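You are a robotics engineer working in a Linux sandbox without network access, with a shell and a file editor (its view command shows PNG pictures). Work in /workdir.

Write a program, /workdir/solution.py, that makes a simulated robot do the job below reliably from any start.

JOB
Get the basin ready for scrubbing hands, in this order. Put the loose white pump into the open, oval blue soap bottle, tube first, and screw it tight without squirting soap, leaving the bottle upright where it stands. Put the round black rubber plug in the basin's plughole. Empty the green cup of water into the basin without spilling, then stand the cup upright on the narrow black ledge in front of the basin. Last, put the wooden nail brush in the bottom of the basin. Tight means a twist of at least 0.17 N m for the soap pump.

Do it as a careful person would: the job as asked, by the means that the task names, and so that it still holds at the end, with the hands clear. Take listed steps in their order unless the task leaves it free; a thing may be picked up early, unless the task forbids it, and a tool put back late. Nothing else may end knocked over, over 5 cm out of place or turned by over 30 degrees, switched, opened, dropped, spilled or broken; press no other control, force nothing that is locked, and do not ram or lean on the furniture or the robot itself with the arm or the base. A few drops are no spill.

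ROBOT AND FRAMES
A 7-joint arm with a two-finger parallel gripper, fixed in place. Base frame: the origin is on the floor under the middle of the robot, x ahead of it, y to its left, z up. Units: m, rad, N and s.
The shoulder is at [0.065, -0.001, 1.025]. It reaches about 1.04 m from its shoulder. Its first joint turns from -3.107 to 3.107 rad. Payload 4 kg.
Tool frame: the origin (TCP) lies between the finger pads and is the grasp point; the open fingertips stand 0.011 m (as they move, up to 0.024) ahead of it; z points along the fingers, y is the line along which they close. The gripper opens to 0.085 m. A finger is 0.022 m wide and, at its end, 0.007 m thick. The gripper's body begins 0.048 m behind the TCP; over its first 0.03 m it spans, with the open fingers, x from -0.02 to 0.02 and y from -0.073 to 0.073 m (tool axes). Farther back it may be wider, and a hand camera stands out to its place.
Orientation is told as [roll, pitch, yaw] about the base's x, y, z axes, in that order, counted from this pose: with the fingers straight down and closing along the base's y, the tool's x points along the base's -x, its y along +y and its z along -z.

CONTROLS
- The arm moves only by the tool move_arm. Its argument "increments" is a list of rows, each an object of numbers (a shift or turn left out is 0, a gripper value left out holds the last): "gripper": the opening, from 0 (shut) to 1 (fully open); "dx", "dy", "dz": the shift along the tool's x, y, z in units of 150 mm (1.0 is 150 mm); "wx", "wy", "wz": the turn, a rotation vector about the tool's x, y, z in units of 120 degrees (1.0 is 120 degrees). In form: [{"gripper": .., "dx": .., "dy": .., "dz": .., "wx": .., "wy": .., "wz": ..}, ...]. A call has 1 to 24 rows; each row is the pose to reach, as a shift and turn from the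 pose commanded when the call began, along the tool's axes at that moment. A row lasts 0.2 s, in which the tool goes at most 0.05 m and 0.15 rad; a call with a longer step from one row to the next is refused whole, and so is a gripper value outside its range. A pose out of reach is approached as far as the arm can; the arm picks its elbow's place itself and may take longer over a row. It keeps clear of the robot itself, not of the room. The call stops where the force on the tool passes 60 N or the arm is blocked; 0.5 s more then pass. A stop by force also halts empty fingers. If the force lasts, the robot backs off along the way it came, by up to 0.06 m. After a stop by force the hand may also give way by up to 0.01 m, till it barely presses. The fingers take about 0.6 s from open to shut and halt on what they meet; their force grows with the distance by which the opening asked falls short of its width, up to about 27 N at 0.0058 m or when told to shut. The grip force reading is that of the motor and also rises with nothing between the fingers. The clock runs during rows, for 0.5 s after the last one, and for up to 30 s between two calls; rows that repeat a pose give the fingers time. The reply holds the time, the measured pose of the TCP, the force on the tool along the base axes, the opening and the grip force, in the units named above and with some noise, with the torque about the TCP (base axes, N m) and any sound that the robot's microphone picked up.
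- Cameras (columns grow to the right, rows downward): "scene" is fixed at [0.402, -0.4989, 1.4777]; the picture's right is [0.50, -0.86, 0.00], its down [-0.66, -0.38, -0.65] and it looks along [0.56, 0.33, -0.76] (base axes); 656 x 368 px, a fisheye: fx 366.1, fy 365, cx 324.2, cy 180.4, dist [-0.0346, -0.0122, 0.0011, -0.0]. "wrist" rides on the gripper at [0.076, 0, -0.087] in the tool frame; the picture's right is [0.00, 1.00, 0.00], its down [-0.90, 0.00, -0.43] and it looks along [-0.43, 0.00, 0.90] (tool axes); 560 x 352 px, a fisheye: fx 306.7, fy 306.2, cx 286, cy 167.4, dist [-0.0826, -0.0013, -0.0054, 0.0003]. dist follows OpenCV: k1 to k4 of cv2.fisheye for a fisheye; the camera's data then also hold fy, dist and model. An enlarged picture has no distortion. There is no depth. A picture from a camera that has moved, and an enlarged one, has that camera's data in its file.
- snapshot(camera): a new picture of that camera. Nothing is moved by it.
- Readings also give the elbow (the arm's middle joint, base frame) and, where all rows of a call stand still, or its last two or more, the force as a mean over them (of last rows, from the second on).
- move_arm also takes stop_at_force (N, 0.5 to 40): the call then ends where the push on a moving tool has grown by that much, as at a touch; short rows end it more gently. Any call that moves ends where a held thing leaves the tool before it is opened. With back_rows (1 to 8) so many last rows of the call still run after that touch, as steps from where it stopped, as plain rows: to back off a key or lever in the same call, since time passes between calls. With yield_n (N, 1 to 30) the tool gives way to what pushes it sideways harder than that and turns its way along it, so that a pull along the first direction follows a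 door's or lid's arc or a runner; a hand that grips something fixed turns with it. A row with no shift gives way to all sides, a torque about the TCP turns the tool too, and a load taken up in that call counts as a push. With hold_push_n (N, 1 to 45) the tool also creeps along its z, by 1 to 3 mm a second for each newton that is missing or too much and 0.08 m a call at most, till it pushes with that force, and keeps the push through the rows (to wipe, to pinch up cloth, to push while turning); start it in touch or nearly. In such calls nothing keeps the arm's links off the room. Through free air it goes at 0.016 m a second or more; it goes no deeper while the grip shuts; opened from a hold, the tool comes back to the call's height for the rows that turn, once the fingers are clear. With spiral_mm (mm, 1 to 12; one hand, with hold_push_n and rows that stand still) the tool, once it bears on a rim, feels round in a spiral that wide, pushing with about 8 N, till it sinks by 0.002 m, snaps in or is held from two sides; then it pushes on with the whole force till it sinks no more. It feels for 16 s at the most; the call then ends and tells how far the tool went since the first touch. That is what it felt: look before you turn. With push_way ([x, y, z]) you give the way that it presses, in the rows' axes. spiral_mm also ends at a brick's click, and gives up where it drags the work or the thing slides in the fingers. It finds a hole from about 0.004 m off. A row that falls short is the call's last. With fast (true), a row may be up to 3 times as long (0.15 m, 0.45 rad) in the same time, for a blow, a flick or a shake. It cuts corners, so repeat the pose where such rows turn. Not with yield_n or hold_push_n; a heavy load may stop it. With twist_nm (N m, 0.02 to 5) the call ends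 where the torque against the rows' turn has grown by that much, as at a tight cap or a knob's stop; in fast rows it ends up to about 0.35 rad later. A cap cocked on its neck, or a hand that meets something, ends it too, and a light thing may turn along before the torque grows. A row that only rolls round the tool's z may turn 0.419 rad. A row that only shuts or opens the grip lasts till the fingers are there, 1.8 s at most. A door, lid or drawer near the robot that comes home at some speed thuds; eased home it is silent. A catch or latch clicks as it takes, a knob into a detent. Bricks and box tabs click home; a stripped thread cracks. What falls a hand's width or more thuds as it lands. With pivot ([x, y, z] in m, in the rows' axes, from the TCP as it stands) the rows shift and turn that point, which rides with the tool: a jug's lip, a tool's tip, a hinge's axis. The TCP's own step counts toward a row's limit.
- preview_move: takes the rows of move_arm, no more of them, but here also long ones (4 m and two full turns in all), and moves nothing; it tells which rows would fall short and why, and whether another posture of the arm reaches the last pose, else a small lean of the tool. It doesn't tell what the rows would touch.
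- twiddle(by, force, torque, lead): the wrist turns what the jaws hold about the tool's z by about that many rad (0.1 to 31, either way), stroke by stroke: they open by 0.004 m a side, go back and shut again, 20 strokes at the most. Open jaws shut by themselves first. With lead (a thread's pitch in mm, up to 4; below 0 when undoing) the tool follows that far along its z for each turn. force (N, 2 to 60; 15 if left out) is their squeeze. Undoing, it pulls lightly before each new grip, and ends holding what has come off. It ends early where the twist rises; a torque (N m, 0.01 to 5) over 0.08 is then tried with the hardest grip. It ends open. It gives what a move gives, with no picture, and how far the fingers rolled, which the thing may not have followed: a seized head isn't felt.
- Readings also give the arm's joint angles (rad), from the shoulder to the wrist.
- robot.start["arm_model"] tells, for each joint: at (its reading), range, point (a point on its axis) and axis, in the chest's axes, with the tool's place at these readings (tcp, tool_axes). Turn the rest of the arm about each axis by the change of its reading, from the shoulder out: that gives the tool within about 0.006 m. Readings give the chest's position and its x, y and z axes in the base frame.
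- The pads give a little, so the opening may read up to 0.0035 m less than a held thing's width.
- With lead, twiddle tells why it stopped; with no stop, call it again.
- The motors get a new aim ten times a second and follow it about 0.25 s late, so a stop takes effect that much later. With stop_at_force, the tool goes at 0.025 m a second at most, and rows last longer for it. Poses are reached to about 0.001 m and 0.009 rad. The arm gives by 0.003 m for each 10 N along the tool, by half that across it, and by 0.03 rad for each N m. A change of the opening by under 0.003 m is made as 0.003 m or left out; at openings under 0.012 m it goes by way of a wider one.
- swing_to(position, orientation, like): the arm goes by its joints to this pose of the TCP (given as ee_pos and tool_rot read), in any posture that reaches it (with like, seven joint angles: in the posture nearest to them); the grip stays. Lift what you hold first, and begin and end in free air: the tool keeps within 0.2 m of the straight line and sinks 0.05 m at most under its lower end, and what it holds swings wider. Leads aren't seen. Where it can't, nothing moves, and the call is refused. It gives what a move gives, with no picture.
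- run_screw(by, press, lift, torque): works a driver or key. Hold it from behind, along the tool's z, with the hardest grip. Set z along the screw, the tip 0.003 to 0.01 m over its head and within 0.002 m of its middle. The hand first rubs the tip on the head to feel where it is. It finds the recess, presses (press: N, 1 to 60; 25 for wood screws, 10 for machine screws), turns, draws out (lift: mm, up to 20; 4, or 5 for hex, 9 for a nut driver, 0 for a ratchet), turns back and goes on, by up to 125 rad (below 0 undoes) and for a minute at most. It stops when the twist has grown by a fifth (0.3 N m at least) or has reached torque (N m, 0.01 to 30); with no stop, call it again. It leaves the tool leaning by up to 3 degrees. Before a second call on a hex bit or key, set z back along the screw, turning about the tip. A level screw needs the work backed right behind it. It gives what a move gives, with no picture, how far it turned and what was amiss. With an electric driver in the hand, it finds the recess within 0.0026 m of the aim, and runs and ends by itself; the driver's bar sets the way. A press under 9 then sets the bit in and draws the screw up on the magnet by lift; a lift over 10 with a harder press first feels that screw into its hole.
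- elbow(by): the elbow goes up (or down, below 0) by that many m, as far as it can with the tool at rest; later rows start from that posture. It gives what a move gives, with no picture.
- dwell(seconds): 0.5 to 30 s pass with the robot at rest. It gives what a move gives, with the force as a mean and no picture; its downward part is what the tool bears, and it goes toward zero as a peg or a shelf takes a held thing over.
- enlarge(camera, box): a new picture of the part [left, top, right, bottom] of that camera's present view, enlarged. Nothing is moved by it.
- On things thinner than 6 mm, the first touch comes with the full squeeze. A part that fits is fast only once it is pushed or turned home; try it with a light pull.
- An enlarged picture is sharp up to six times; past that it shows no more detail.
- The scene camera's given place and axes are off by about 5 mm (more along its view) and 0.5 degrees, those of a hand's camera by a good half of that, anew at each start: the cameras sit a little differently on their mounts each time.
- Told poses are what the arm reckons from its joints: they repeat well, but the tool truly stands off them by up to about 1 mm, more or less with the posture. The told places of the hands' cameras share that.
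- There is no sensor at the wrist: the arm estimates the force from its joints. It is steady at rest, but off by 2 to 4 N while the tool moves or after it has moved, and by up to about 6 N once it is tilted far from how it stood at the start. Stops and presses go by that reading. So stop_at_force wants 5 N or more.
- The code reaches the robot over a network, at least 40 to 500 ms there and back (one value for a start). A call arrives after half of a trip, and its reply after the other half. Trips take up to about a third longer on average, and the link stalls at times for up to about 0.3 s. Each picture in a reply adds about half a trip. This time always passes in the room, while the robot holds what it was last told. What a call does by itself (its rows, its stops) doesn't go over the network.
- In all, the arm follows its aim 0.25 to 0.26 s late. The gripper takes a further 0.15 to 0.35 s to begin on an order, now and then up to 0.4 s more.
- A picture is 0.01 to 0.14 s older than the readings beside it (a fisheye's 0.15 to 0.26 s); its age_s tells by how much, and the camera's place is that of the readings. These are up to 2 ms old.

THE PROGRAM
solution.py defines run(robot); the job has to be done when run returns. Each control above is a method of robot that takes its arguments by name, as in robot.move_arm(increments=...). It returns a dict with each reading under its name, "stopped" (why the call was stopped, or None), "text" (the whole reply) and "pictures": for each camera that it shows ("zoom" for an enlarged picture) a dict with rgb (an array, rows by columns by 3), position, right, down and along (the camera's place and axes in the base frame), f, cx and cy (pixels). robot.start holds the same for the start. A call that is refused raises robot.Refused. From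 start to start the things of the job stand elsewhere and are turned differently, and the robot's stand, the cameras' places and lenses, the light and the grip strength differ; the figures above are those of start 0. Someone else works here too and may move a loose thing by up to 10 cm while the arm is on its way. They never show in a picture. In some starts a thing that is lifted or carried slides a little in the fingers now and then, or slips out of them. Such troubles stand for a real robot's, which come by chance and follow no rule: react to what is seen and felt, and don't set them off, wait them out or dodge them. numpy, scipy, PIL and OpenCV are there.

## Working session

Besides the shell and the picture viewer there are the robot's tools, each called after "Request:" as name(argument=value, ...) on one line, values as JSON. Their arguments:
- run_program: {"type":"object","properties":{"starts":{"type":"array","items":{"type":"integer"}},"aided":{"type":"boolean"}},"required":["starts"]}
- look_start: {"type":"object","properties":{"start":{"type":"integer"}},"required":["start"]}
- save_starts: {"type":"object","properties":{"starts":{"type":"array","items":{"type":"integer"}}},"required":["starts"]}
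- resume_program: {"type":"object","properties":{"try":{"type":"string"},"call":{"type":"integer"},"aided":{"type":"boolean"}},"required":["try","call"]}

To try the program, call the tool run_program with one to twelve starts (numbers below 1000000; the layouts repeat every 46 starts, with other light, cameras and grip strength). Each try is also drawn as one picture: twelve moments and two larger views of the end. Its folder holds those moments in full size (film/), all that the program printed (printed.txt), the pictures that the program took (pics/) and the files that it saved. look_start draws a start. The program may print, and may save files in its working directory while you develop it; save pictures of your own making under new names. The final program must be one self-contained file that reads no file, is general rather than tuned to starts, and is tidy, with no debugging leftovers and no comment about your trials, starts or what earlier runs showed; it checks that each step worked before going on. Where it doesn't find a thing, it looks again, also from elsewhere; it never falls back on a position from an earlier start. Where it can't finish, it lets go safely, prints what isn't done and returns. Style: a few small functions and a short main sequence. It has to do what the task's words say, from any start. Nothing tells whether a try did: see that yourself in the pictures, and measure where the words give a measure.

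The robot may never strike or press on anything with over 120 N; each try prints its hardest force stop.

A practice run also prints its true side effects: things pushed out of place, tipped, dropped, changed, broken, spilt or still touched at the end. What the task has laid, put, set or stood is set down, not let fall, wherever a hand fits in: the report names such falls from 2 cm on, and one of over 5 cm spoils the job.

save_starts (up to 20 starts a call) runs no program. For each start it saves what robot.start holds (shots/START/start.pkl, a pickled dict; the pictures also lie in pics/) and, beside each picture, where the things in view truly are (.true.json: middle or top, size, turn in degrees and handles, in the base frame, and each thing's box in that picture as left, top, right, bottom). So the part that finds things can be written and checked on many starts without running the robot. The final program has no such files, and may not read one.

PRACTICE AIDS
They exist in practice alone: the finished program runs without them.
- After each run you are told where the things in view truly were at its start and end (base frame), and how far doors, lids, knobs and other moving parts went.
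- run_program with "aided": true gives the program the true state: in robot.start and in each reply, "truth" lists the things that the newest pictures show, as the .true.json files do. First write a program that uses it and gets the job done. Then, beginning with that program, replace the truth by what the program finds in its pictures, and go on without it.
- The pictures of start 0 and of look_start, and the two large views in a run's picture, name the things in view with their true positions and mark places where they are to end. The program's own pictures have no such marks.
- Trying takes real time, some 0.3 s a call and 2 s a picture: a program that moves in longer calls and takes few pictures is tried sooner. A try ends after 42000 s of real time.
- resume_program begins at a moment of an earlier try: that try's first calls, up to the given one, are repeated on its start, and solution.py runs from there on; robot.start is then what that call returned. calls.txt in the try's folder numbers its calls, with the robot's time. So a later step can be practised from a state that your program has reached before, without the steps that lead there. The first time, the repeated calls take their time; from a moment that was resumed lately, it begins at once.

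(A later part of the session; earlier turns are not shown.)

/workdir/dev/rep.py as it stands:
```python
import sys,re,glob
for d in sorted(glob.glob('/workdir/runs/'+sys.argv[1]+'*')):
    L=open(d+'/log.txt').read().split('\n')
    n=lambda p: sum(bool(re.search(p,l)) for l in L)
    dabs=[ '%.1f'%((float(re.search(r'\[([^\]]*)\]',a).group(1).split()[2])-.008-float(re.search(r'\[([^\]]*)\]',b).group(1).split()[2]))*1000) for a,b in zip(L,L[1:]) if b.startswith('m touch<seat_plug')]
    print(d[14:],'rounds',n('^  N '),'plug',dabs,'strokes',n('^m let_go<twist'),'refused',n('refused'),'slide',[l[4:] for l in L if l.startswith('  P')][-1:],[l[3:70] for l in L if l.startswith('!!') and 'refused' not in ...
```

Request:
run_program(starts=[1018,1024,1025,1029], aided=true)

```text
start 1018: the program ran to its end; ended at 551 s after 305 calls; force stops 0; side effects: none; picture: runs/080_start1018/film.png
truly, at the start (base frame, m): blue soap bottle middle [0.289, 0.441, 0.805], turned -51.0 degrees; rubber basin plug middle [0.401, 0.296, 0.763], turned -152.0 degrees; plughole top [0.455, 0.62, 0.772], turned -45.0 degrees; plastic cup middle [0.554, 0.321, 0.794], turned 95.0 degrees; white basin middle [0.457, 0.626, 0.808], turned -45.0 degrees; basin ledge top [0.284, 0.454, 0.744], turned -45.0 degrees; nail brush middle [0.233, 0.515, 0.761], turned -150.0 degrees; basin top [0.457, 0.626, 0.78], turned -45.0 degrees
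truly, at the end (base frame, m): blue soap bottle middle [0.289, 0.438, 0.805], turned -54.0 degrees; rubber basin plug middle [0.455, 0.62, 0.791], turned 90.0 degrees; plughole top [0.455, 0.62, 0.772], turned -45.0 degrees; plastic cup middle [0.361, 0.375, 0.794], turned 111.0 degrees; white basin middle [0.457, 0.626, 0.808], turned -45.0 degrees; nail brush middle [0.417, 0.661, 0.797], turned -167.0 degrees; basin top [0.457, 0.626, 0.78], turned -45.0 degrees; soap pump head middle [0.287, 0.447, 0.895], slid to -0.0 (shut 0.0, open 0.011); soap pump middle [0.289, 0.438, 0.813], turned -173.0 degrees; tap knob middle [0.532, 0.697, 1.034], turned to 0.0 degrees (shut 0.0, open 90.0)
truly, parts that move: tap knob turns from 0 (shut) to 90 (open) degrees: 0 at the start, 0 to 0 on the way, 0 at the end; soap pump head slides from 0 (shut) to 11 (open) mm: -0 at the start, -0 to 0.7 on the way, -0 at the end; spare pump head slides from 0 (shut) to 11 (open) mm: -0 at the start, -0 to -0 on the way, -0 at the end
get_bearings: the arm cannot get to its place
get_bearings: the arm cannot get to its place

start 1024: the program ran to its end; ended at 607 s after 290 calls; force stops 0; side effects: none; picture: runs/080_start1024/film.png
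truly, at the start (base frame, m): blue soap bottle middle [0.289, 0.37, 0.805], turned -51.0 degrees; rubber basin plug middle [0.384, 0.236, 0.763], turned -152.0 degrees; plughole top [0.454, 0.55, 0.772], turned -45.0 degrees; plastic cup middle [0.423, 0.079, 0.794], turned -152.0 degrees; white basin middle [0.457, 0.556, 0.808], turned -45.0 degrees; nail brush middle [0.136, 0.523, 0.761], turned 107.0 degrees; basin top [0.457, 0.556, 0.78], turned -45.0 degrees; soap pump middle [0.335, 0.356, 0.758], turned 26.0 degrees; soap pump head middle [0.364, 0.278, 0.755], slid to -0.0 (shut 0.0, open 0.011)
truly, at the end (base frame, m): blue soap bottle middle [0.281, 0.367, 0.805], turned -53.0 degrees; rubber basin plug middle [0.455, 0.55, 0.791], turned 118.0 degrees; plughole top [0.454, 0.55, 0.772], turned -45.0 degrees; plastic cup middle [0.391, 0.266, 0.794], turned -152.0 degrees; white basin middle [0.457, 0.556, 0.808], turned -45.0 degrees; nail brush middle [0.499, 0.513, 0.797], turned 75.0 degrees; basin top [0.457, 0.556, 0.78], turned -45.0 degrees; soap pump head middle [0.278, 0.358, 0.895], slid to -0.0 (shut 0.0, open 0.011); soap pump middle [0.281, 0.367, 0.813], turned -22.0 degrees; tap knob middle [0.532, 0.626, 1.034], turned to 0.0 degrees (shut 0.0, open 90.0)
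truly, parts that move: soap pump head slides from 0 (shut) to 11 (open) mm: -0 at the start, -0 to 0.6 on the way, -0 at the end; tap knob turns from 0 (shut) to 90 (open) degrees: 0 at the start, 0 to 0 on the way, 0 at the end; spare pump head slides from 0 (shut) to 11 (open) mm: -0 at the start, -0 to -0 on the way, -0 at the end

start 1025: the program ran to its end; ended at 648 s after 317 calls; force stops 0; side effects: none; picture: runs/080_start1025/film.png
truly, at the start (base frame, m): blue soap bottle middle [0.254, 0.335, 0.805], turned -51.0 degrees; rubber basin plug middle [0.377, 0.221, 0.763], turned 24.0 degrees; plughole top [0.419, 0.514, 0.772], turned -45.0 degrees; plastic cup middle [0.629, 0.1, 0.794], turned 86.0 degrees; white basin middle [0.421, 0.521, 0.808], turned -45.0 degrees; basin ledge top [0.249, 0.348, 0.744], turned -45.0 degrees; nail brush middle [0.126, 0.537, 0.761], turned 124.0 degrees; basin top [0.421, 0.521, 0.78], turned -45.0 degrees
truly, at the end (base frame, m): blue soap bottle middle [0.251, 0.34, 0.805], turned -49.0 degrees; rubber basin plug middle [0.419, 0.514, 0.791], turned 1.0 degrees; plughole top [0.419, 0.514, 0.772], turned -45.0 degrees; plastic cup middle [0.388, 0.203, 0.794], turned -69.0 degrees; white basin middle [0.421, 0.521, 0.808], turned -45.0 degrees; basin ledge top [0.249, 0.348, 0.744], turned -45.0 degrees; nail brush middle [0.374, 0.538, 0.797], turned -75.0 degrees; basin top [0.421, 0.521, 0.78], turned -45.0 degrees; soap pump head middle [0.245, 0.334, 0.895], slid to -0.0 (shut 0.0, open 0.011); soap pump middle [0.251, 0.34, 0.813], turned -49.0 degrees; tap knob middle [0.497, 0.591, 1.034], turned to 0.0 degrees (shut 0.0, open 90.0)
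truly, parts that move: tap knob turns from 0 (shut) to 90 (open) degrees: 0 at the start, 0 to 0 on the way, 0 at the end; soap pump head slides from 0 (shut) to 11 (open) mm: -0 at the start, -0 to 0.7 on the way, -0 at the end; spare pump head slides from 0 (shut) to 11 (open) mm: -0 at the start, -0 to -0 on the way, -0 at the end; lotion pump head slides from 0 (shut) to 11 (open) mm: -0 at the start, -0 to -0 on the way, -0 at the end

start 1029: the program ran to its end; ended at 498 s after 283 calls; force stops 0; side effects: none; picture: runs/080_start1029/film.png
truly, at the start (base frame, m): blue soap bottle middle [0.289, 0.299, 0.805], turned -51.0 degrees; rubber basin plug middle [0.446, 0.206, 0.763], turned 83.0 degrees; plughole top [0.454, 0.479, 0.772], turned -45.0 degrees; plastic cup middle [0.49, 0.053, 0.794], turned 69.0 degrees; white basin middle [0.457, 0.485, 0.808], turned -45.0 degrees; basin ledge top [0.284, 0.313, 0.744], turned -45.0 degrees; nail brush middle [0.199, 0.418, 0.761], turned -66.0 degrees; basin top [0.457, 0.485, 0.78], turned -45.0 degrees; tap knob middle [0.532, 0.555, 1.034], turned to 0.0 degrees (shut 0.0, open 90.0); soap pump middle [0.335, 0.285, 0.758], turned 26.0 degrees; soap pump head middle [0.364, 0.208, 0.755], slid to -0.0 (shut 0.0, open 0.011)
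truly, at the end (base frame, m): blue soap bottle middle [0.292, 0.303, 0.805], turned -51.0 degrees; rubber basin plug middle [0.454, 0.479, 0.791], turned 97.0 degrees; plughole top [0.454, 0.479, 0.772], turned -45.0 degrees; plastic cup middle [0.427, 0.17, 0.794], turned 96.0 degrees; white basin middle [0.457, 0.485, 0.808], turned -45.0 degrees; basin ledge top [0.284, 0.313, 0.744], turned -45.0 degrees; nail brush middle [0.453, 0.42, 0.799], turned -21.0 degrees; basin top [0.457, 0.485, 0.78], turned -45.0 degrees; soap pump head middle [0.286, 0.297, 0.895], slid to -0.0 (shut 0.0, open 0.011); soap pump middle [0.292, 0.303, 0.813], turned -50.0 degrees; tap knob middle [0.532, 0.555, 1.034], turned to 0.0 degrees (shut 0.0, open 90.0)
truly, parts that move: tap knob turns from 0 (shut) to 90 (open) degrees: 0 at the start, 0 to 0 on the way, 0 at the end; soap pump head slides from 0 (shut) to 11 (open) mm: -0 at the start, -0 to 0.7 on the way, -0 at the end; spare pump head slides from 0 (shut) to 11 (open) mm: -0 at the start, -0 to -0 on the way, -0 at the end
```

```bash
cd /workdir/dev && python3 rep.py 080
```

```text
080_start1018 rounds 3 plug ['3.5'] strokes 6 refused 0 slide ['[0.  0.  0.4] 0.0 0.71'] []
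080_start1024 rounds 3 plug ['5.6'] strokes 6 refused 0 slide ['[ 0.  -0.8  0.4] 0.0 0.78'] []
080_start1025 rounds 2 plug ['3.5'] strokes 6 refused 2 slide ['[0. 0. 0.] -0.4 0.64'] []
080_start1029 rounds 2 plug ['3.7'] strokes 6 refused 1 slide ['[ 0.   0.  -0.4] -0.4 0.67'] []
```

```bash
cd /workdir && grep -H "^  f put_plug ring" runs/0[5-8]*/log.txt | sed 's/runs.//; s/.log.txt:  f put_plug ring//; s/\[ *-*0\.0[^]]*\]//; s/z 0.*tilt/t/; s/@None.*//' | awk '{printf "%s | ", $0} NR%3==0{print ""}' | tr -s ' '; echo; head -40 runs/080_start1018/log.txt | sed 's/the commanded.*//' | cut -c1-230 | tr -s ' '
```

```text
059_start226 0.71 -36 off 0.6 err [0.2 1. ] 0 t 3 | 059_start227 0.63 45 off 0.0 err [-2.8 1.2] 0 t 1 | 059_start228 0.64 -60 off 0.9 err [0. 1.2] 0 t 3 | 
059_start229 0.62 -51 off 0.4 err [ 1.4 -0.2] 1 t 0 | 059_start230 0.67 -30 off 0.8 err [ 0.7 -1.2] 1 t 5 | 059_start231 0.61 57 off 0.4 err [-0.8 1. ] 1 t 1 | 
059_start233 0.64 -45 off 0.2 err [-0.1 -1. ] 0 t 1 | 065_start232 0.57 -36 off 0.4 err [ 0.5 -0.3] 1 t 1 | 065_start233 0.61 -42 off 0.3 err [-0.1 -1. ] 1 t 0 | 
065_start234 0.74 -33 off 0.3 err [-1.3 -1.7] 1 t 0 | 065_start235 0.64 15 off 0.1 err [-0.7 0.2] -1 t 0 | 065_start236 0.73 -60 off 1.1 err [0.7 1.9] -1 t 10 | 
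065_start237 0.69 54 off 0.6 err [-0.3 0.5] -1 t 3 | 065_start238 0.66 -15 off 0.5 err [ 0.3 -1.3] 1 t 0 | 065_start330 0.70 -33 off 0.6 err [-0.3 -0.8] 1 t 1 | 
065_start357 0.55 -32 off 0.5 err [0.1 1.5] 1 t 0 | 071_start239 0.69 57 off 0.2 err [-0.3 0.5] 1 t 1 | 078_start500 0.59 -33 off 0.3 err [-0.2 0.2] 1 t 1 | 
078_start501 0.63 -33 off 0.6 err [0.1 0. ] 1 t 1 | 078_start502 0.58 -31 off 0.5 err [ 1.1 -0.5] 0 t 1 | 078_start503 0.68 -45 off 0.1 err [0.5 0.8] 0 t 1 | 
078_start504 0.71 -57 off 0.5 err [1.4 0.2] 1 t 1 | 078_start505 0.60 -33 off 0.4 err [0.4 0.2] 1 t 1 | 078_start506 0.56 -34 off 0.8 err [-1. -2.1] 1 t 0 | 
078_start507 0.62 30 off 0.2 err [0.4 0.2] -1 t 1 | 078_start508 0.52 -30 off 0.6 err [-0.8 -1.2] 0 t 3 | 078_start509 0.62 -45 off 0.4 err [ 0.1 -0.6] -1 t 0 | 
078_start510 0.62 -36 off 0.4 err [ 0.6 -0.2] -1 t 2 | 078_start511 0.65 -36 off 0.2 err [-0.2 -1.1] -1 t 1 | 080_start1018 0.70 -45 off 0.1 err [ 0.3 -0.5] 0 t 1 | 
080_start1024 0.72 -19 off 0.5 err [-0.8 -1.1] -1 t 3 | 080_start1025 0.70 45 off 0.3 err [-0.9 -0.2] -1 t 1 | 080_start1029 0.68 -45 off 0.6 err [1.4 0.3] 0 t 4 | 

m set_frame<__init__<__init_ 0.0 [-0.0058 0.3765 1.123 ] q [ 1.7 0.2 -0. 1.4 0. 1.5 1.4] F [0. 0. 0.] w 0.0853 0.1 
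===== get_bearings [0. 0. 0.]
m set_frame<find_washstand<g 0.0 [-0.0058 0.3765 1.123 ] q [ 1.7 0.2 -0. 1.4 0. 1.5 1.4] F [0. 0. 0.] w 0.0853 0.1 
 f find_washstand<get_bearing washstand 0.23 [0.4589 0.6235] -45 off 774.2 err [ 1.9 -2.5] 0 z 0.808 tilt 0 @None 3.0s
m set_frame<find_washstand<g 0.0 [-0.1539 -0.5032 1.123 ] q [ 1.7 0.2 -0. 1.4 0. 1.5 1.4] F [0. 0. 0.] w 0.0853 0.1 
m reach<travel<go_over<look_ 2.6 [-0.1448 -0.5036 1.1227] q [ 1.7 0.1 -0. 1.5 0. 1.5 1.4] F [-0. 0. 0.] w 0.0853 0.1 ["out of reach, approached as far as the arm can: row 1 (row 1: the arm would meet the robot's body; sh
m reach<travel<go_over<look_ 3.4 [-0.1448 -0.5037 1.123 ] q [ 1.7 0.1 -0. 1.5 0. 1.5 1.4] F [-0. -0. 0.] w 0.0853 0.0 ["out of reach, approached as far as the arm can: row 1 (row 1: the arm would meet the robot's body; sh
m reach<travel<go_over<look_ 4.2 [-0.1448 -0.5037 1.1229] q [ 1.7 0.1 -0. 1.5 0. 1.5 1.4] F [-0. -0. 0.] w 0.0853 0.1 ["out of reach, approached as far as the arm can: row 1 (row 1: the arm would meet the robot's body; sh
m reach<travel<go_over<look_ 5.0 [-0.1448 -0.5037 1.1229] q [ 1.7 0.1 -0. 1.5 0. 1.5 1.4] F [-0. -0. 0.] w 0.0853 0.1 ["out of reach, approached as far as the arm can: row 1 (row 1: the arm would meet the robot's body; sh
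m press<free_hand 6.1 [-0.1451 -0.5033 1.1216] q [ 1.7 0.1 -0. 1.5 0. 1.5 1.4] F [-0. -0. 0.] w 0.0853 0.2 
m grip<let_go<free_hand 6.9 [-0.1451 -0.5033 1.1217] q [ 1.7 0.1 -0. 1.5 0. 1.5 1.4] F [-0. 0. 0.] w 0.0853 0.1 
m let_go<free_hand 7.7 [-0.1451 -0.5033 1.1217] q [ 1.7 0.1 -0. 1.5 0. 1.5 1.4] F [-0. -0. 0.] w 0.0853 0.0 
m set_frame<find_washstand<g 7.7 [0.0004 0.3702 1.1217] q [ 1.7 0.1 -0. 1.5 0. 1.5 1.4] F [-0. 0. 0.] w 0.0853 0.0 
 f find_washstand<get_bearing washstand 0.24 [0.4589 0.6235] -45 off 774.2 err [ 1.9 -2.5] 0 z 0.808 tilt 0 @None 1.6s
m set_frame<find_washstand<g 7.7 [-0.1451 -0.5033 1.1217] q [ 1.7 0.1 -0. 1.5 0. 1.5 1.4] F [-0. -0. 0.] w 0.0853 0.0 
m reach<travel<go_over<look_ 10.3 [-0.1419 -0.5031 1.1215] q [ 1.7 0.1 -0. 1.5 0. 1.5 1.4] F [ 0. -0. -0.] w 0.0853 0.0 ["out of reach, approached as far as the arm can: row 1 (row 1: the arm would meet the robot's body; s
m reach<travel<go_over<look_ 11.1 [-0.1419 -0.5032 1.1216] q [ 1.7 0.1 -0. 1.5 0. 1.5 1.4] F [ 0. -0. -0.] w 0.0853 0.2 ["out of reach, approached as far as the arm can: row 1 (row 1: the arm would meet the robot's body; s
m reach<travel<go_over<look_ 11.9 [-0.1419 -0.5032 1.1216] q [ 1.7 0.1 -0. 1.5 0. 1.5 1.4] F [ 0. -0. -0.] w 0.0853 0.1 ["out of reach, approached as far as the arm can: row 1 (row 1: the arm would meet the robot's body; s
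m reach<travel<go_over<look_ 12.7 [-0.1419 -0.5032 1.1216] q [ 1.7 0.1 -0. 1.5 0. 1.5 1.4] F [ 0. -0. -0.] w 0.0853 0.0 ["out of reach, approached as far as the arm can: row 1 (row 1: the arm would meet the robot's body; s
m press<free_hand 13.8 [-0.1421 -0.5032 1.1205] q [ 1.7 0.1 -0. 1.5 0. 1.5 1.4] F [ 0. -0. -0.] w 0.0853 0.1 
m grip<let_go<free_hand 14.6 [-0.1421 -0.503 1.1196] q [ 1.7 0.1 -0. 1.5 0. 1.5 1.4] F [ 0. -0. -0.] w 0.0853 0.0 
m let_go<free_hand 15.4 [-0.1421 -0.503 1.1196] q [ 1.7 0.1 -0. 1.5 0. 1.5 1.4] F [ 0. -0. -0.] w 0.0853 0.0 
m set_frame<find_washstand<g 15.4 [0.0027 0.3683 1.1196] q [ 1.7 0.1 -0. 1.5 0. 1.5 1.4] F [-0. -0. -0.] w 0.0853 0.0 
 f find_washstand<get_bearing washstand 0.24 [0.4589 0.6235] -45 off 774.2 err [ 1.9 -2.5] 0 z 0.808 tilt 0 @None 1.8s
m set_frame<find_washstand<g 15.4 [-0.1421 -0.503 1.1196] q [ 1.7 0.1 -0. 1.5 0. 1.5 1.4] F [ 0. -0. -0.] w 0.0853 0.0 
m reach<travel<go_over<look_ 18.0 [-0.1356 -0.5032 1.1196] q [ 1.7 0.1 -0. 1.5 0. 1.5 1.4] F [ 1. -1. -1.] w 0.0853 0.2 ["out of reach, approached as far as the arm can: row 1 (row 1: the arm would meet the robot's body; s
m reach<travel<go_over<look_ 22.5 [ 0.0203 -0.5031 1.1202] q [-0. 0.5 -2.1 1.7 0.5 1.7 1.1] F [-0. -1. -0.] w 0.0853 0.1 
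m swing<travel<go_over<look_ 28.5 [ 0.022 -0.0221 0.8703] q [ 0.8 0.9 -0. 1.1 -0.4 0.8 0.9] F [-1. -0. 1.] w 0.0853 0.0 
m grip<go_over<look_at<find_ 29.2 [ 0.022 -0.0222 0.8708] q [ 0.8 0.9 -0. 1.1 -0.4 0.8 0.9] F [-1. -0. 1.] w 0.0853 0.1 
 f look_at<find_washstand<get plughole 1.15 [ 0.0026 -0.0093] 0 off 9.7 err [ 2.8 -4.1] 0 z 0.772 tilt None @None 0.1s
m swing<travel<go_over<look_ 36.9 [ 0.0197 -0.0311 0.8709] q [ 1.2 1. 0. 1. 0.4 1.1 -1.3] F [ 0. -1. -1.] w 0.0853 0.0 
m reach<travel<go_over<look_ 38.5 [-0.0187 -0.0316 0.8706] q [ 1.2 1. 0. 0.9 0.4 1.1 -1.4] F [ 0. 0. -1.] w 0.0853 0.2 
m grip<go_over<look_at<calib 40.0 [-0.0187 -0.0316 0.8707] q [ 1.2 1. 0. 0.9 0.4 1.1 -1.4] F [ 0. 0. -1.] w 0.0853 0.0 
 f look_at<calibrate<get_bear plughole 1.15 [-0.0033 -0.0078] 0 off 6.1 err [-3.1 -2.6] 0 z 0.772 tilt None @None 0.1s
m reach<travel<go_over<look_ 43.6 [ 0.0188 -0.032 0.8695] q [ 1.2 1. 0. 1. 0.4 1.1 -1.3] F [-0. -1. 0.] w 0.0853 0.2 
m swing<travel<go_over<look_ 47.9 [ 0.0195 -0.0411 0.8703] q [ 1. 0.8 -0. 1.3 0.2 0.6 -0.4] F [-1. -1. 0.] w 0.0853 0.0 
m reach<travel<go_over<look_ 49.4 [ 0.0037 -0.0399 0.871 ] q [ 1. 0.8 -0. 1.3 0.2 0.6 -0.4] F [-0. 0. 1.] w 0.0853 0.0 
m grip<go_over<look_at<calib 50.2 [ 0.0038 -0.0398 0.8712] q [ 1. 0.8 -0. 1.3 0.2 0.6 -0.4] F [-0. 0. 1.] w 0.0853 0.1 
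 f look_at<calibrate<get_bear plughole 1.20 [-0.0009 -0.0095] 0 off 3.5 err [-0.7 -4.3] 0 z 0.772 tilt None @None 0.1s
m swing<travel<go_over<look_ 58.5 [ 0.0333 -0.0175 0.8711] q [ 0.8 1.1 -0. 0.8 -0.4 1.2 1.4] F [ 0. -0. 2.] w 0.0853 0.1 
```

```bash
cd /workdir/dev && wc -l p*.py && cat p4_task.py
```

```text
  219 p1_arm.py
  161 p2_plan.py
  306 p3_cam.py
  507 p4_076.py
  513 p4_task.py
   21 pic.py
 1727 total


# ---------------------------------------------------------------- taking and putting

LIFT = .17


def approach(grasp, back=.06, up=.06):
    """The way in to a grasp: from above and behind it."""
    before = grasp @ shift(z=-back)
    return [shift(z=up) @ before, shift(z=up / 2) @ before, before, grasp @ shift(z=-back / 2), grasp]


def departures(grasp):
    """Ways up and out with a thing that has been gripped: straight up or backwards at first, and with a tilt."""
    here, turned_as = shift(*place(grasp)), shift(*-place(grasp)) @ grasp
    return np.array([[shift(z=up) @ here @ turn(X, tilt * up) @ turned_as @ shift(z=-back * min(1, up / .02))
                      for up in np.array([.03, .15, .4, .6, .8, 1]) * (LIFT - back)]
                     for tilt in (0, 2.5, -2.5) for back in (0, .06)])


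def plan_grasp(cell, name, grasps, costs, opening, uses):
    """The best grasp (given in the thing's frame) with which the thing can also be lifted and used, or None."""
    paths = np.array([approach(cell.things[name] @ grasp) for grasp in grasps])
    marks = cell.rate(paths, width=opening, ignore=[name])
    bent_back = np.maximum(np.abs(cell.arm.postures(paths[:, 0])[0][:, 4]) - 1.7, 0)
    best, best_mark, costs = None, -np.inf, costs + bent_back / 2
    for rank, i in enumerate(np.argsort(costs - marks)):
        if marks[i] > 0 and marks[i] - costs[i] > best_mark and (rank < 24 or best is None):
            hold = np.linalg.inv(grasps[i])
            onward = [departures(paths[i, -1]), *(use(hold) for use in uses)]
            away, *used = (cell.rate(ways, width=opening, ignore=[name, 'neck']).max() for ways in onward)
            mark = min(marks[i], away + .1, min(used) - .05)
            if mark > 0 and mark - costs[i] > best_mark:
                best, best_mark = i, mark - costs[i]
    return None if best is None else grasps[best]


def draw_out(cell, name):
    """Drag a thing that is hemmed in towards open counter, with the shut fingertips on its top."""
    arm, top = cell.arm, place(cell.things[name]) + Z * BULK[name][-1]
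    ends = top + np.array([turn(Z, heading)[:3, 0] * .05 for heading in headings(20)])
    end = ends[np.argmax(cell.clearance(ends + Z * .06, [name]) - ~on_counter(ends[:, 0], ends[:, 1] - .07, 0))]
    hands = [shift(z=.012) @ pointing(heading, tilt) @ shift(z=-fingertip(0))
             for heading in headings(20) for tilt in (0, .3, .6)]
    paths = [[*approach(shift(*top) @ hand), shift(*end) @ hand] for hand in hands]
    path = cell.choose(paths, width=0, ignore=[name])
    arm.grip(0)
    cell.travel(path[0])
    if not arm.move(*path[1:-1], step=.025, stop_at_force=12):
        arm.press(8, rows=12)
        arm.press(8, rows=10, way=end - top)
        arm.press(1)
        cell.things[name] = shift(*end - top) @ cell.things[name]
    let_go(cell, 0)


def still_there(cell, name):
    mark, pose = find(snap(cell.arm), name, cell.things[name], .02, sweep=18, finest=.001)
    return mark > .42 and gap(pose, cell.things[name]) < (.017 if name == 'brush' else .008)


def close_in(cell, name, path, widths, watchful):
    """Go in to a grasp and shut the fingers, unless the thing has moved; tells whether it is held."""
    arm = cell.arm
    for pose in path[2:]:
        if watchful and not still_there(cell, name):
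            return False
        if arm.move(pose, step=.025, stop_at_force=12):
            break
    else:
        if widths[0] < arm.grip(0) < widths[1]:
            return True
    arm.missed.append(path[-1])
    return False


def take(cell, name, grasps, costs, opening, widths, uses):
    """Find a thing and grip it; gives its pose in the tool's frame."""
    arm = cell.arm
    for watchful in (True, True, True, False):
        locate(cell, name)
        grasp = plan_grasp(cell, name, grasps, costs, opening, uses)
        if grasp is None:
            require(name == 'brush' and cell.things[name][2, 3] < BASIN_FLOOR, f'there is no way to take the {name}')
            draw_out(cell, name)
            continue
        path = approach(cell.things[name] @ grasp)
        cell.travel(path[0])
        arm.grip(opening)
        if close_in(cell, name, path, widths, watchful):
            hold = np.linalg.inv(arm.pose) @ cell.things.pop(name)
            cell.load, cell.source = load_balls(name, hold), arm.pose
            return hold
        arm.grip(opening)
        arm.move(*path[np.argmin(gap(np.array(path), arm.pose))::-1], step=.025)
    raise Trouble(f'the {name} cannot be gripped')


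def lift(cell):
    paths = departures(cell.arm.pose)
    path = paths[np.argmax(cell.rate(paths[:, 1:], from_here=True).clip(max=.6))]
    require(not cell.arm.move(*path, step=.02), 'what was gripped is not lifted')


def bring(cell, paths, ignore=()):
    """Carry what is held to the beginning of the best of some paths; gives that path."""
    path = cell.choose(paths, costs=cell.effort(paths[:, 0]) / 30, load=cell.load[:0], ignore=ignore)
    cell.travel(path[0])
    return path


def set_down(arm, force=9):
    """Lower what is held till it is borne, and take the push off again."""
    for _ in range(3):
        require(not arm.press(force, rows=9), 'what was held has got away')
        if arm.force[2] > force / 2:
            break
    arm.press(1, rows=4)


def scatter(spacing):
    """Sideways shifts that cover a growing disc evenly."""
    return [shift(*turn(Z, 2.4 * count)[:2, 0] * spacing * count ** .5) for count in range(16)]


def touch(arm, pose):
    """Lower what is held through a pose till it is stopped; gives how far below the pose that is."""
    require(arm.move(shift(z=-.022) @ pose, step=.002, stop_at_force=8), 'no rim is felt')
    require(arm.width > .002, 'what was held has got away')
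    return pose[2, 3] - arm.pose[2, 3]


def let_go(cell, opening, back=.06, up=.06):
    cell.arm.grip(opening)
    cell.load = cell.load[:0]
    cell.arm.move(*approach(cell.arm.pose, back, up)[::-1], step=.025)


def free_hand(cell):
    """Set down what is still held, where it came from if there is a way, and get clear."""
    arm = cell.arm
    arm.press(1, rows=3)
    if len(cell.load) and arm.grip(0) > .002:
        with suppress(Trouble):
            path = approach(shift(z=.01) @ cell.source)
            if gap(arm.pose, path[0]) > .1:
                arm.move(shift(z=np.clip(1.04 - arm.pose[2, 3], 0, .13)) @ arm.pose, step=.02)
            cell.travel(path[0])
            arm.move(*path, step=.025, stop_at_force=10)
        arm.move(shift(z=TOP - arm.pose[2, 3]) @ arm.pose, step=.004, stop_at_force=8)
    up = np.clip(1 - arm.pose[2, 3], 0, .1)
    let_go(cell, max(arm.width + .02, .045), back=up / 3, up=up)


# ---------------------------------------------------------------- the pump

NECK, PRESS, STROKE = .122, 34, 130 * DEG
COLLAR = shift(-.0345, 0, .0145)
PUMP_MARKS = np.array([  # place beyond the collar's middle, height over the axis: head, stem, collar's edge, tube's tip
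    (-.04, .005), (-.022, .005), (.01, .011), (.11, 0)])


def locate_bottle(cell, top):
    """Note where the bottle is by its top: its open neck or the pump's spout."""
    picture = locate(cell, 'bottle', top)
    cell.things[top] = cell.things['bottle']
    cell.things['bottle'] = find(picture, 'bottle', cell.things[top], 0)[1]


def pump_paths(cell, hold):
    """Ways down into the bottle's neck, each ending with the collar on the rim."""
    neck = shift(*place(cell.things['neck']) + Z * (NECK + .009))
    ends = [neck @ turn(Z, heading) @ turn(Y, 90 * DEG) @ np.linalg.inv(hold @ COLLAR) for heading in headings(10)]
    return np.array([[shift(z=z) @ end for z in (.125, .06, 0)] for end in ends])


def view_pump(arm, collar):
    """Pictures of the held pump's top and of its tube's tip."""
    return [zoom(arm, place(arm.pose @ collar @ shift(along)), .05) for along in (-.015, .108)]


def drift(old, new, plane, size, reach, step=.4):
    """How well a patch of a held thing is found again in a later picture, and how far along x it has moved."""
    field, _ = new.lay_out(new.pose @ np.linalg.inv(old.pose) @ plane, np.add(size, reach) // step, step / 1000)
    patches = [old.lay_out(plane, np.array(size) // step, step / 1000 / scale)[0] for scale in (.85, 1, 1.2)]
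    marks = np.max([cv2.matchTemplate(np.dstack(edges(field)), np.dstack(edges(patch)), cv2.TM_CCORR_NORMED)
                    for patch in patches], axis=(0, 1))
    return marks.max(), (marks.argmax() - len(marks) // 2) * step / 1000


def slide(before, now, collar, bend):
    """How the pump has slid between the pads since the views before, in which its collar had this pose."""
    places, heights = PUMP_MARKS.T
    tops = [drift(before[0], now[0], collar @ shift(along), size, (8, 1))[1]
            for along, size in zip(places, [(8, 11), (8, 8), (5, 11)])]
    top, stir = np.median(tops), np.median(np.abs(tops))
    mark, tip = drift(before[1], now[1], collar @ shift(places[-1], bend), (6, 4), (min(22, 5 + 6000 * stir), 5))
    log('  P', np.round(tops, 4) * 1000, '%.1f %.2f' % (tip * 1000, mark))
    if stir < .0007 and (mark < .6 or abs(tip) < .001):
        return np.eye(4)
    require(mark > .6, 'the pump has slid too far in the fingers')
    moves = np.r_[np.clip(tops, top - .0015, top + .0015), tip]
    (foot, _, distance), = carry(np.linalg.inv(collar), place(before[0].pose)[None])
    slants = (places + moves - foot) / distance
    terms = np.c_[np.ones(4), slants, slants * places - heights * np.sign(distance)]
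    forward, sideways, tilt = np.linalg.lstsq([*terms, (0, .1, 0)], [*moves, 0], rcond=None)[0]
    return shift(forward, 0, sideways) @ turn(Y, -tilt)


def neck_covered(cell):
    """Whether the collar has come down over the neck: a little below the rim it is then no bluer than above it."""
    rim = place(cell.things['neck']) + Z * NECK
    picture = zoom(cell.arm, rim, .03)
    x, y, _ = place(picture.pose) - rim
    front = shift(*rim) @ turn(Z, np.arctan2(y, x)) @ shift(.0142) @ turn(Y, 90 * DEG)
    zz_neck(picture, front @ shift(.0045))
    blue = tint(picture.lay_out(front, (11, 8), .0005)[0], BLUE)
    return blue[:, -5:].mean() - blue[:, :5].mean() < .2


def seat_pump(cell, seat):
    """Lower the collar onto the rim, and tap it along inward spirals till it slips over the neck."""
    shares = np.sqrt(np.linspace(1, 0, 48))
    for count, aside in enumerate(scatter(.0003)):
        depth = touch(cell.arm, aside @ seat)
        if neck_covered(cell):
            return
        taps = [shift(*turn(Z, count + 23 * share)[:2, 0] * .003 * share, dip - depth) @ aside @ seat
                for share, dip in zip(shares, [-.0012, .0002] * 24)]
        cell.arm.send(taps[:24])
        cell.arm.send(taps[24:])
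    raise Trouble('the collar does not go over the neck')


def take_pump(cell):
    options = list(product((40, 30, 50, 20, 10), (0, 12, -12)))
    grasps = np.array([COLLAR @ pointing(0, tilt * DEG, lean * DEG) @ shift(z=-.0145 - abs(lean) / 2500)
                       for tilt, lean in options])
    costs = np.abs(np.subtract(options, (40, 0))) @ [1 / 60, 1 / 20]
    return take(cell, 'pump', grasps, costs, .048, (.024, .032), [lambda hold: pump_paths(cell, hold)])


def insert_pump(cell):
    arm = cell.arm
    locate_bottle(cell, 'neck')
    hold = take_pump(cell)
    zz(cell, 'pump', hold)
    axis = hold[:3, 0]
    normal = np.cross(axis, Y) / np.linalg.norm(np.cross(axis, Y))
    collar = frame(axis, np.cross(normal, axis), normal, place(hold @ COLLAR))
    before, lying = view_pump(arm, collar), arm.pose @ collar
    tube = find(before[1], 'tube', lying @ shift(.098), (.001, .007), sweep=12)[1]
    bend = np.linalg.inv(lying)[1] @ tube[:, 3]
    arm.reach(shift(z=.03) @ arm.pose, within=.005, step=.01)
    arm.reach(shift(z=.2) @ arm.pose, within=.005)
    top, _, seat = bring(cell, pump_paths(cell, hold), ignore=['neck'])
    zz(cell, 'pump', hold)
    now = view_pump(arm, collar)
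    zz_slide(before, now, lying)
    slid = slide(before, now, lying, bend)
    log('  S bend %.1f' % (bend * 1000), place(slid) * 1000, 'tilt %.1f' % (slid[2, 0] / DEG))
    undo = collar @ np.linalg.inv(collar @ slid)
    arm.reach(top @ collar @ shift(y=-bend) @ np.linalg.inv(collar) @ undo)
    zz(cell, 'pump', np.linalg.inv(undo) @ hold)
    seat = seat @ undo
    stopped = arm.move(shift(z=.04) @ seat, shift(z=.008) @ seat, step=.015, stop_at_force=10)
    require(not stopped, 'the tube does not go into the bottle')
    zz(cell, 'pump', np.linalg.inv(undo) @ hold)
    seat_pump(cell, seat)
    cell.things['spout'] = cell.things.pop('neck')
    let_go(cell, .05)


def locate_spout(cell, twist=0.):
    """Note where bottle and spout point, keeping count of the bottle's turns; gives the angle between them."""
    locate_bottle(cell, 'spout')
    bottle = yaw_of(cell.things['bottle'])
    likely = cell.bottle_yaws[-1] - twist / 2 if cell.bottle_yaws else bottle
    cell.bottle_yaws.append(likely + wrap(bottle - likely, np.pi))
    return yaw_of(cell.things['spout']) - bottle


def twist_head(cell, angle, force):
    """Turn the pump clockwise by its head, with the fingertips pressing on its collar by some force."""
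    arm = cell.arm
    grasps = [cell.things['spout'] @ shift(z=.157) @ pointing(side, 0) for side in (0, np.pi)]
    wind_up = np.linspace(max(angle, 0), 0, 4)  # rolling back first keeps the elbow from drifting to the mast
    paths = np.array([[*(shift(z=.05) @ grasp @ turn(Z, part) for part in wind_up),
                       *(grasp @ turn(Z, part) for part in np.linspace(0, angle, 4))] for grasp in grasps])
    path = cell.choose(paths, costs=cell.effort(paths[:, 0]) / 10, width=.045, ignore=['spout'])
    cell.travel(path[0])
    arm.grip(.045)
    require(not arm.move(*path[1:4], spin=.14), 'the arm was stopped on its way')
    require(not arm.move(shift(z=.004) @ path[4], step=.02, stop_at_force=12), "the fingers miss the pump's head")
    arm.reach(path[4], within=.0006)
    width = arm.grip(0)
    require(.017 < width < .025, "the pump's head is not between the fingers")
    if force:
        arm.grip(width + .0035)
        arm.press(8)
        arm.grip(0)
        arm.press(force)
    arm.move(arm.pose @ turn(Z, angle), spin=.14, **({'hold_push_n': force} if force else {}))
    if force:
        arm.press(1)
    let_go(cell, .045, up=0)


def tighten_pump(cell):
    """Turn the pump till the pressed-down bottle slips round with it, which takes about twice the twist asked."""
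    locate_spout(cell)
    yaws = cell.bottle_yaws
    for _ in range(10):
        twist_head(cell, STROKE, PRESS)
        tight = locate_spout(cell, STROKE)
        if yaws[-2] - yaws[-1] > 45 * DEG:
            break
    require(yaws[-2] - yaws[-1] > 45 * DEG, 'the pump does not come tight')
    for _ in range(5):
        back = np.clip(yaws[-1] - yaws[0], -STROKE, STROKE)
        if abs(back) < 9 * DEG:
            return
        twist_head(cell, back, 0)
        require(abs(wrap(locate_spout(cell, back) - tight, np.pi)) < 20 * DEG, 'the pump has come loose again')
    raise Trouble('the bottle does not turn back')


# ---------------------------------------------------------------- the plug

def plug_paths(cell, hold):
    """Ways down to the plughole, each ending with the plug level with its flange."""
    ends = [cell.things['plughole'] @ turn(Z, heading) @ np.linalg.inv(hold) for heading in headings(15)]
    return np.array([[shift(z=.15) @ end @ shift(z=-.02), shift(z=.08) @ end, shift(z=.004) @ end] for end in ends])


def seat_plug(arm, rim):
    """Dab the plug round the plughole till it sinks in."""
    for aside in scatter(.001):
        arm.reach(shift(z=.008) @ aside @ rim, step=.025)
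        if touch(arm, aside @ rim) > .0024:
            return
    raise Trouble('the plug does not go into the plughole')


def put_plug(cell):
    arm = cell.arm
    options = [(heading, tilt) for heading in headings(15) for tilt in np.array([0, 12, 24, 36, 48]) * DEG]
    grasps = np.array([turn(Z, heading) @ shift(.006 * np.sin(tilt), 0, .0185 + .008 * np.sin(tilt))
                       @ pointing(0, tilt) @ shift(z=-.024) for heading, tilt in options])
    costs = np.array([tilt + .4 * abs(np.sin(heading)) for heading, tilt in options])
    hold = take(cell, 'plug', grasps, costs, .04, (.003, .026), [lambda hold: plug_paths(cell, hold)])
    zz(cell, 'plug', hold)
    lift(cell)
    _, over, rim = bring(cell, plug_paths(cell, hold))
    arm.reach(over, within=.005, step=.025)
    seat_plug(arm, rim)
    zz(cell, 'plug', hold)
    set_down(arm, 12)
    let_go(cell, .04, back=0, up=.1)
    hole = cell.things['plug'] = cell.things['plughole']
    mark, ring = find(look_at(cell, 'plughole', hole)[1], 'ring', hole, .012, finest=.0002)
    require(mark > SURE['ring'] and gap(ring, hole) < .0015, 'the plug does not sit straight in the plughole')


# ---------------------------------------------------------------- the cup

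CUP_RADIUS, CUP_HEIGHT, CARRY = .037, .1, .16


def pour_paths(cell, hold, start):
    """Ways from a pose to the basin, with the cup upright, and on to tip it about its lip."""
    facing, shares = np.arctan2(hold[2, 1], hold[2, 0]), np.linspace(0, 1, 9)
    lips = [hold @ turn(Z, facing + way * DEG) @ shift(CUP_RADIUS, 0, CUP_HEIGHT) for way in range(-90, 91, 30)]
    options = product([(.03, -.03, .92), (.05, -.055, .95)], headings(30), (-50 * DEG, 0, 50 * DEG))
    tips = np.array([[shift(*spot) @ turn(Z, heading + share * veer) @ turn(Y, share * 112 * DEG) for share in shares]
                     for spot, heading, veer in options])
    tippings = (tips[:, None] @ np.linalg.inv(lips)[:, None]).reshape(-1, len(shares), 4, 4)
    marks = cell.rate(tippings[:, ::2], width=.07, load=cell.load[:0]) - tippings[:, 0, 2, 3]
    return np.array([[*resample([start, at_least(tipping[0], z=start[2, 3])], count=8), *tipping]
                     for tipping in tippings[np.argsort(-marks)[:40]]])


def ledge_paths(hold):
    spots = [shift(x, -.245, TOP) @ turn(Z, heading) for x in (.11, .14, .17, .2) for heading in headings(15)]
    return np.array([[shift(z=CARRY) @ end, shift(z=.08) @ end, *approach(end)] for end in spots @ np.linalg.inv(hold)])


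def empty_cup(cell):
    arm = cell.arm
    options = [(heading, tilt) for heading in headings(15) for tilt in np.array([45, 55, 65, 75]) * DEG]
    grasps = np.array([shift(z=.072) @ pointing(heading, tilt) @ shift(z=-.008) for heading, tilt in options])
    costs = np.array([abs(tilt - 55 * DEG) / 2 for _, tilt in options])
    uses = [lambda hold: pour_paths(cell, hold, shift(z=CARRY) @ cell.things['cup'] @ np.linalg.inv(hold)), ledge_paths]
    hold = take(cell, 'cup', grasps, costs, OPEN, (.055, .076), uses)
    zz(cell, 'cup', hold)
    arm.reach(shift(z=CARRY) @ arm.pose, within=.005, step=.02)
    zz(cell, 'cup', hold)
    paths = pour_paths(cell, hold, arm.pose)
    path = cell.choose(paths, costs=paths[:, 8, 2, 3] * 2, from_here=True, load=cell.load[:0])
    require(not arm.move(*path[:9], step=.02, spin=.07), 'the cup does not get to the basin')
    zz(cell, 'cup', hold)
    stopped = arm.move(*path[9:11], spin=.08) or arm.move(*path[11:], spin=.03)
    arm.robot.dwell(seconds=2)
    zz(cell, 'cup', hold)
    arm.move(*path[np.argmin(gap(path, arm.pose)):6:-1])
    require(not stopped, 'the cup cannot be tipped')
    path = bring(cell, ledge_paths(hold))
    arm.reach(shift(z=.016) @ path[-1], step=.025)
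    zz(cell, 'cup', hold)
    set_down(arm)
    cell.things['cup'] = shift(*(arm.pose @ hold)[:2, 3], TOP)
    let_go(cell, OPEN)
    picture = locate(cell, 'cup')
    x, y, _ = place(cell.things['cup'])
    require(abs(x) < .23 and abs(y + .243) < .03, 'the cup does not stand on the ledge')
    bottom, _ = picture.lay_out(cell.things['cup'] @ shift(z=.01), (10, 10), .0015)
    colour = np.median(bottom, axis=(0, 1))
    require(colour[1] > .4 * colour.sum(), 'there is still water in the cup')


# ---------------------------------------------------------------- the brush

def basin_paths(hold):
    """Ways down to the basin's floor beside the plug, with the brush on its bristles."""
    spots = [shift(.07 * np.cos(way), .06 * np.sin(way) - .006, BASIN_FLOOR + .005) @ turn(Z, way + side * DEG)
             for way in np.array([20, 0, -25, -50, 160, 180, 205, 230]) * DEG for side in (90, -90)]
    ends = [spot @ turn(X, lean) @ np.linalg.inv(hold) for spot in spots for lean in (0, .2, -.2)]
    return np.array([[shift(z=z) @ end for z in (.15, .08, .018)] for end in ends])


def roll_paths(hold):
    """Ways down to the open counter with the brush rolled past its tipping point, and sideways away from it."""
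    rolled = turn(X, 65 * DEG - np.arctan(hold[1, 2] / hold[1, 1])) @ shift(0, .017, -.004) @ np.linalg.inv(hold)
    stops = [shift(0, -.03, .15), shift(z=.08), shift(z=.018), shift(z=.004), shift(0, -.03, .004)]
    return np.array([[shift(.4, -.33, TOP) @ turn(Z, way) @ stop @ rolled for stop in stops] for way in headings(15)])


def move_brush(cell, depth, paths):
    """Grip the brush across, with the fingertips so far below its top, and set it down by one of some paths."""
    arm = cell.arm
    options = list(product((0, 180), (0, 15, -15), (0, 15, -15, 30, -30, 45, 60), (0, 12, -12, 24, -24, 33, -33),
                           (0, .02, -.02, .034, -.034)))
    grasps = np.array([shift(along, 0, .024) @ turn(X, lean * DEG) @ shift(z=.0105 - depth)
                       @ pointing((side + skew) * DEG, tilt * DEG) @ shift(z=-.0225)
                       for side, skew, tilt, lean, along in options])
    grasps[:, 2, 3] += np.maximum(.0065 - carry(grasps, hand_balls(.052)[:4, :3])[..., 2].min(1), 0)  # off the ground
    hold = take(cell, 'brush', grasps, np.abs(options) @ [0, .01, .003, .01, 8], .052, (.026, .047), [paths])
    zz(cell, 'brush', hold)
    lift(cell)
    path = bring(cell, paths(hold))
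    arm.reach(path[2], within=.002, step=.025)
    set_down(arm)
    zz(cell, 'brush', hold)
    x, y, _ = place(arm.pose @ hold)
    cell.things['brush'] = shift(x, y, BASIN_FLOOR + .005 if in_basin(x, y, 0) else TOP)
    return path


def roll_brush(cell):
    arm = cell.arm
    *_, low, aside = move_brush(cell, .013, roll_paths)
    arm.grip(arm.width + .006)
    arm.move(aside @ np.linalg.inv(low) @ arm.pose, step=.008, stop_at_force=10)
    let_go(cell, arm.width, back=0, up=.15)


def put_brush(cell):
    """Put the brush in the basin; if it has toppled, first roll it back onto its bristles, an edge at a time."""
    for _ in range(4):
        if toppled(locate(cell, 'brush'), cell.things['brush']) is None:
            break
        roll_brush(cell)
    move_brush(cell, .026, basin_paths)
    let_go(cell, .052, back=0, up=.15)
    require(toppled(locate(cell, 'brush'), cell.things['brush']) is None, 'the brush does not stand on its bristles')
    require((np.abs(cell.things['brush'][:2, 3]) < (.11, .075)).all(), 'the brush is not in the bottom of the basin')


# ---------------------------------------------------------------- the job

STEPS = [  # what to do, what to look over first, what it achieves
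    (get_bearings, [], 'find the basin'),
    (insert_pump, ['bottle', 'pump', 'plug', 'cup', 'brush'], 'put the pump into the bottle'),
    (tighten_pump, [], 'screw the pump tight'),
    (put_plug, ['plug', 'cup', 'brush'], 'plug the basin'),
    (empty_cup, ['cup', 'brush'], 'empty the cup and stand it on the ledge'),
    (put_brush, ['brush'], 'put the brush in the basin')]


def attempt(cell, step, loose):
    """Carry out a step, beginning afresh after a mishap; tells whether it got done."""
    for _ in range(4):
        try:
            if loose:
                survey(cell, loose)
            step(cell)
            return True
        except Exception as trouble:  # whatever went wrong, the hand has to let go safely
            print(f'{step.__name__}: {trouble}')
            with suppress(Trouble, cell.arm.robot.Refused):
                free_hand(cell)
    return False


def run(robot):
    cell = Cell(robot)
    for done, (step, loose, _) in enumerate(STEPS):
        if not attempt(cell, step, loose):
            print('Not done:', '; '.join(aim for *_, aim in STEPS[done:]))
            return
    with suppress(Trouble, robot.Refused):
        survey(cell, [])
```

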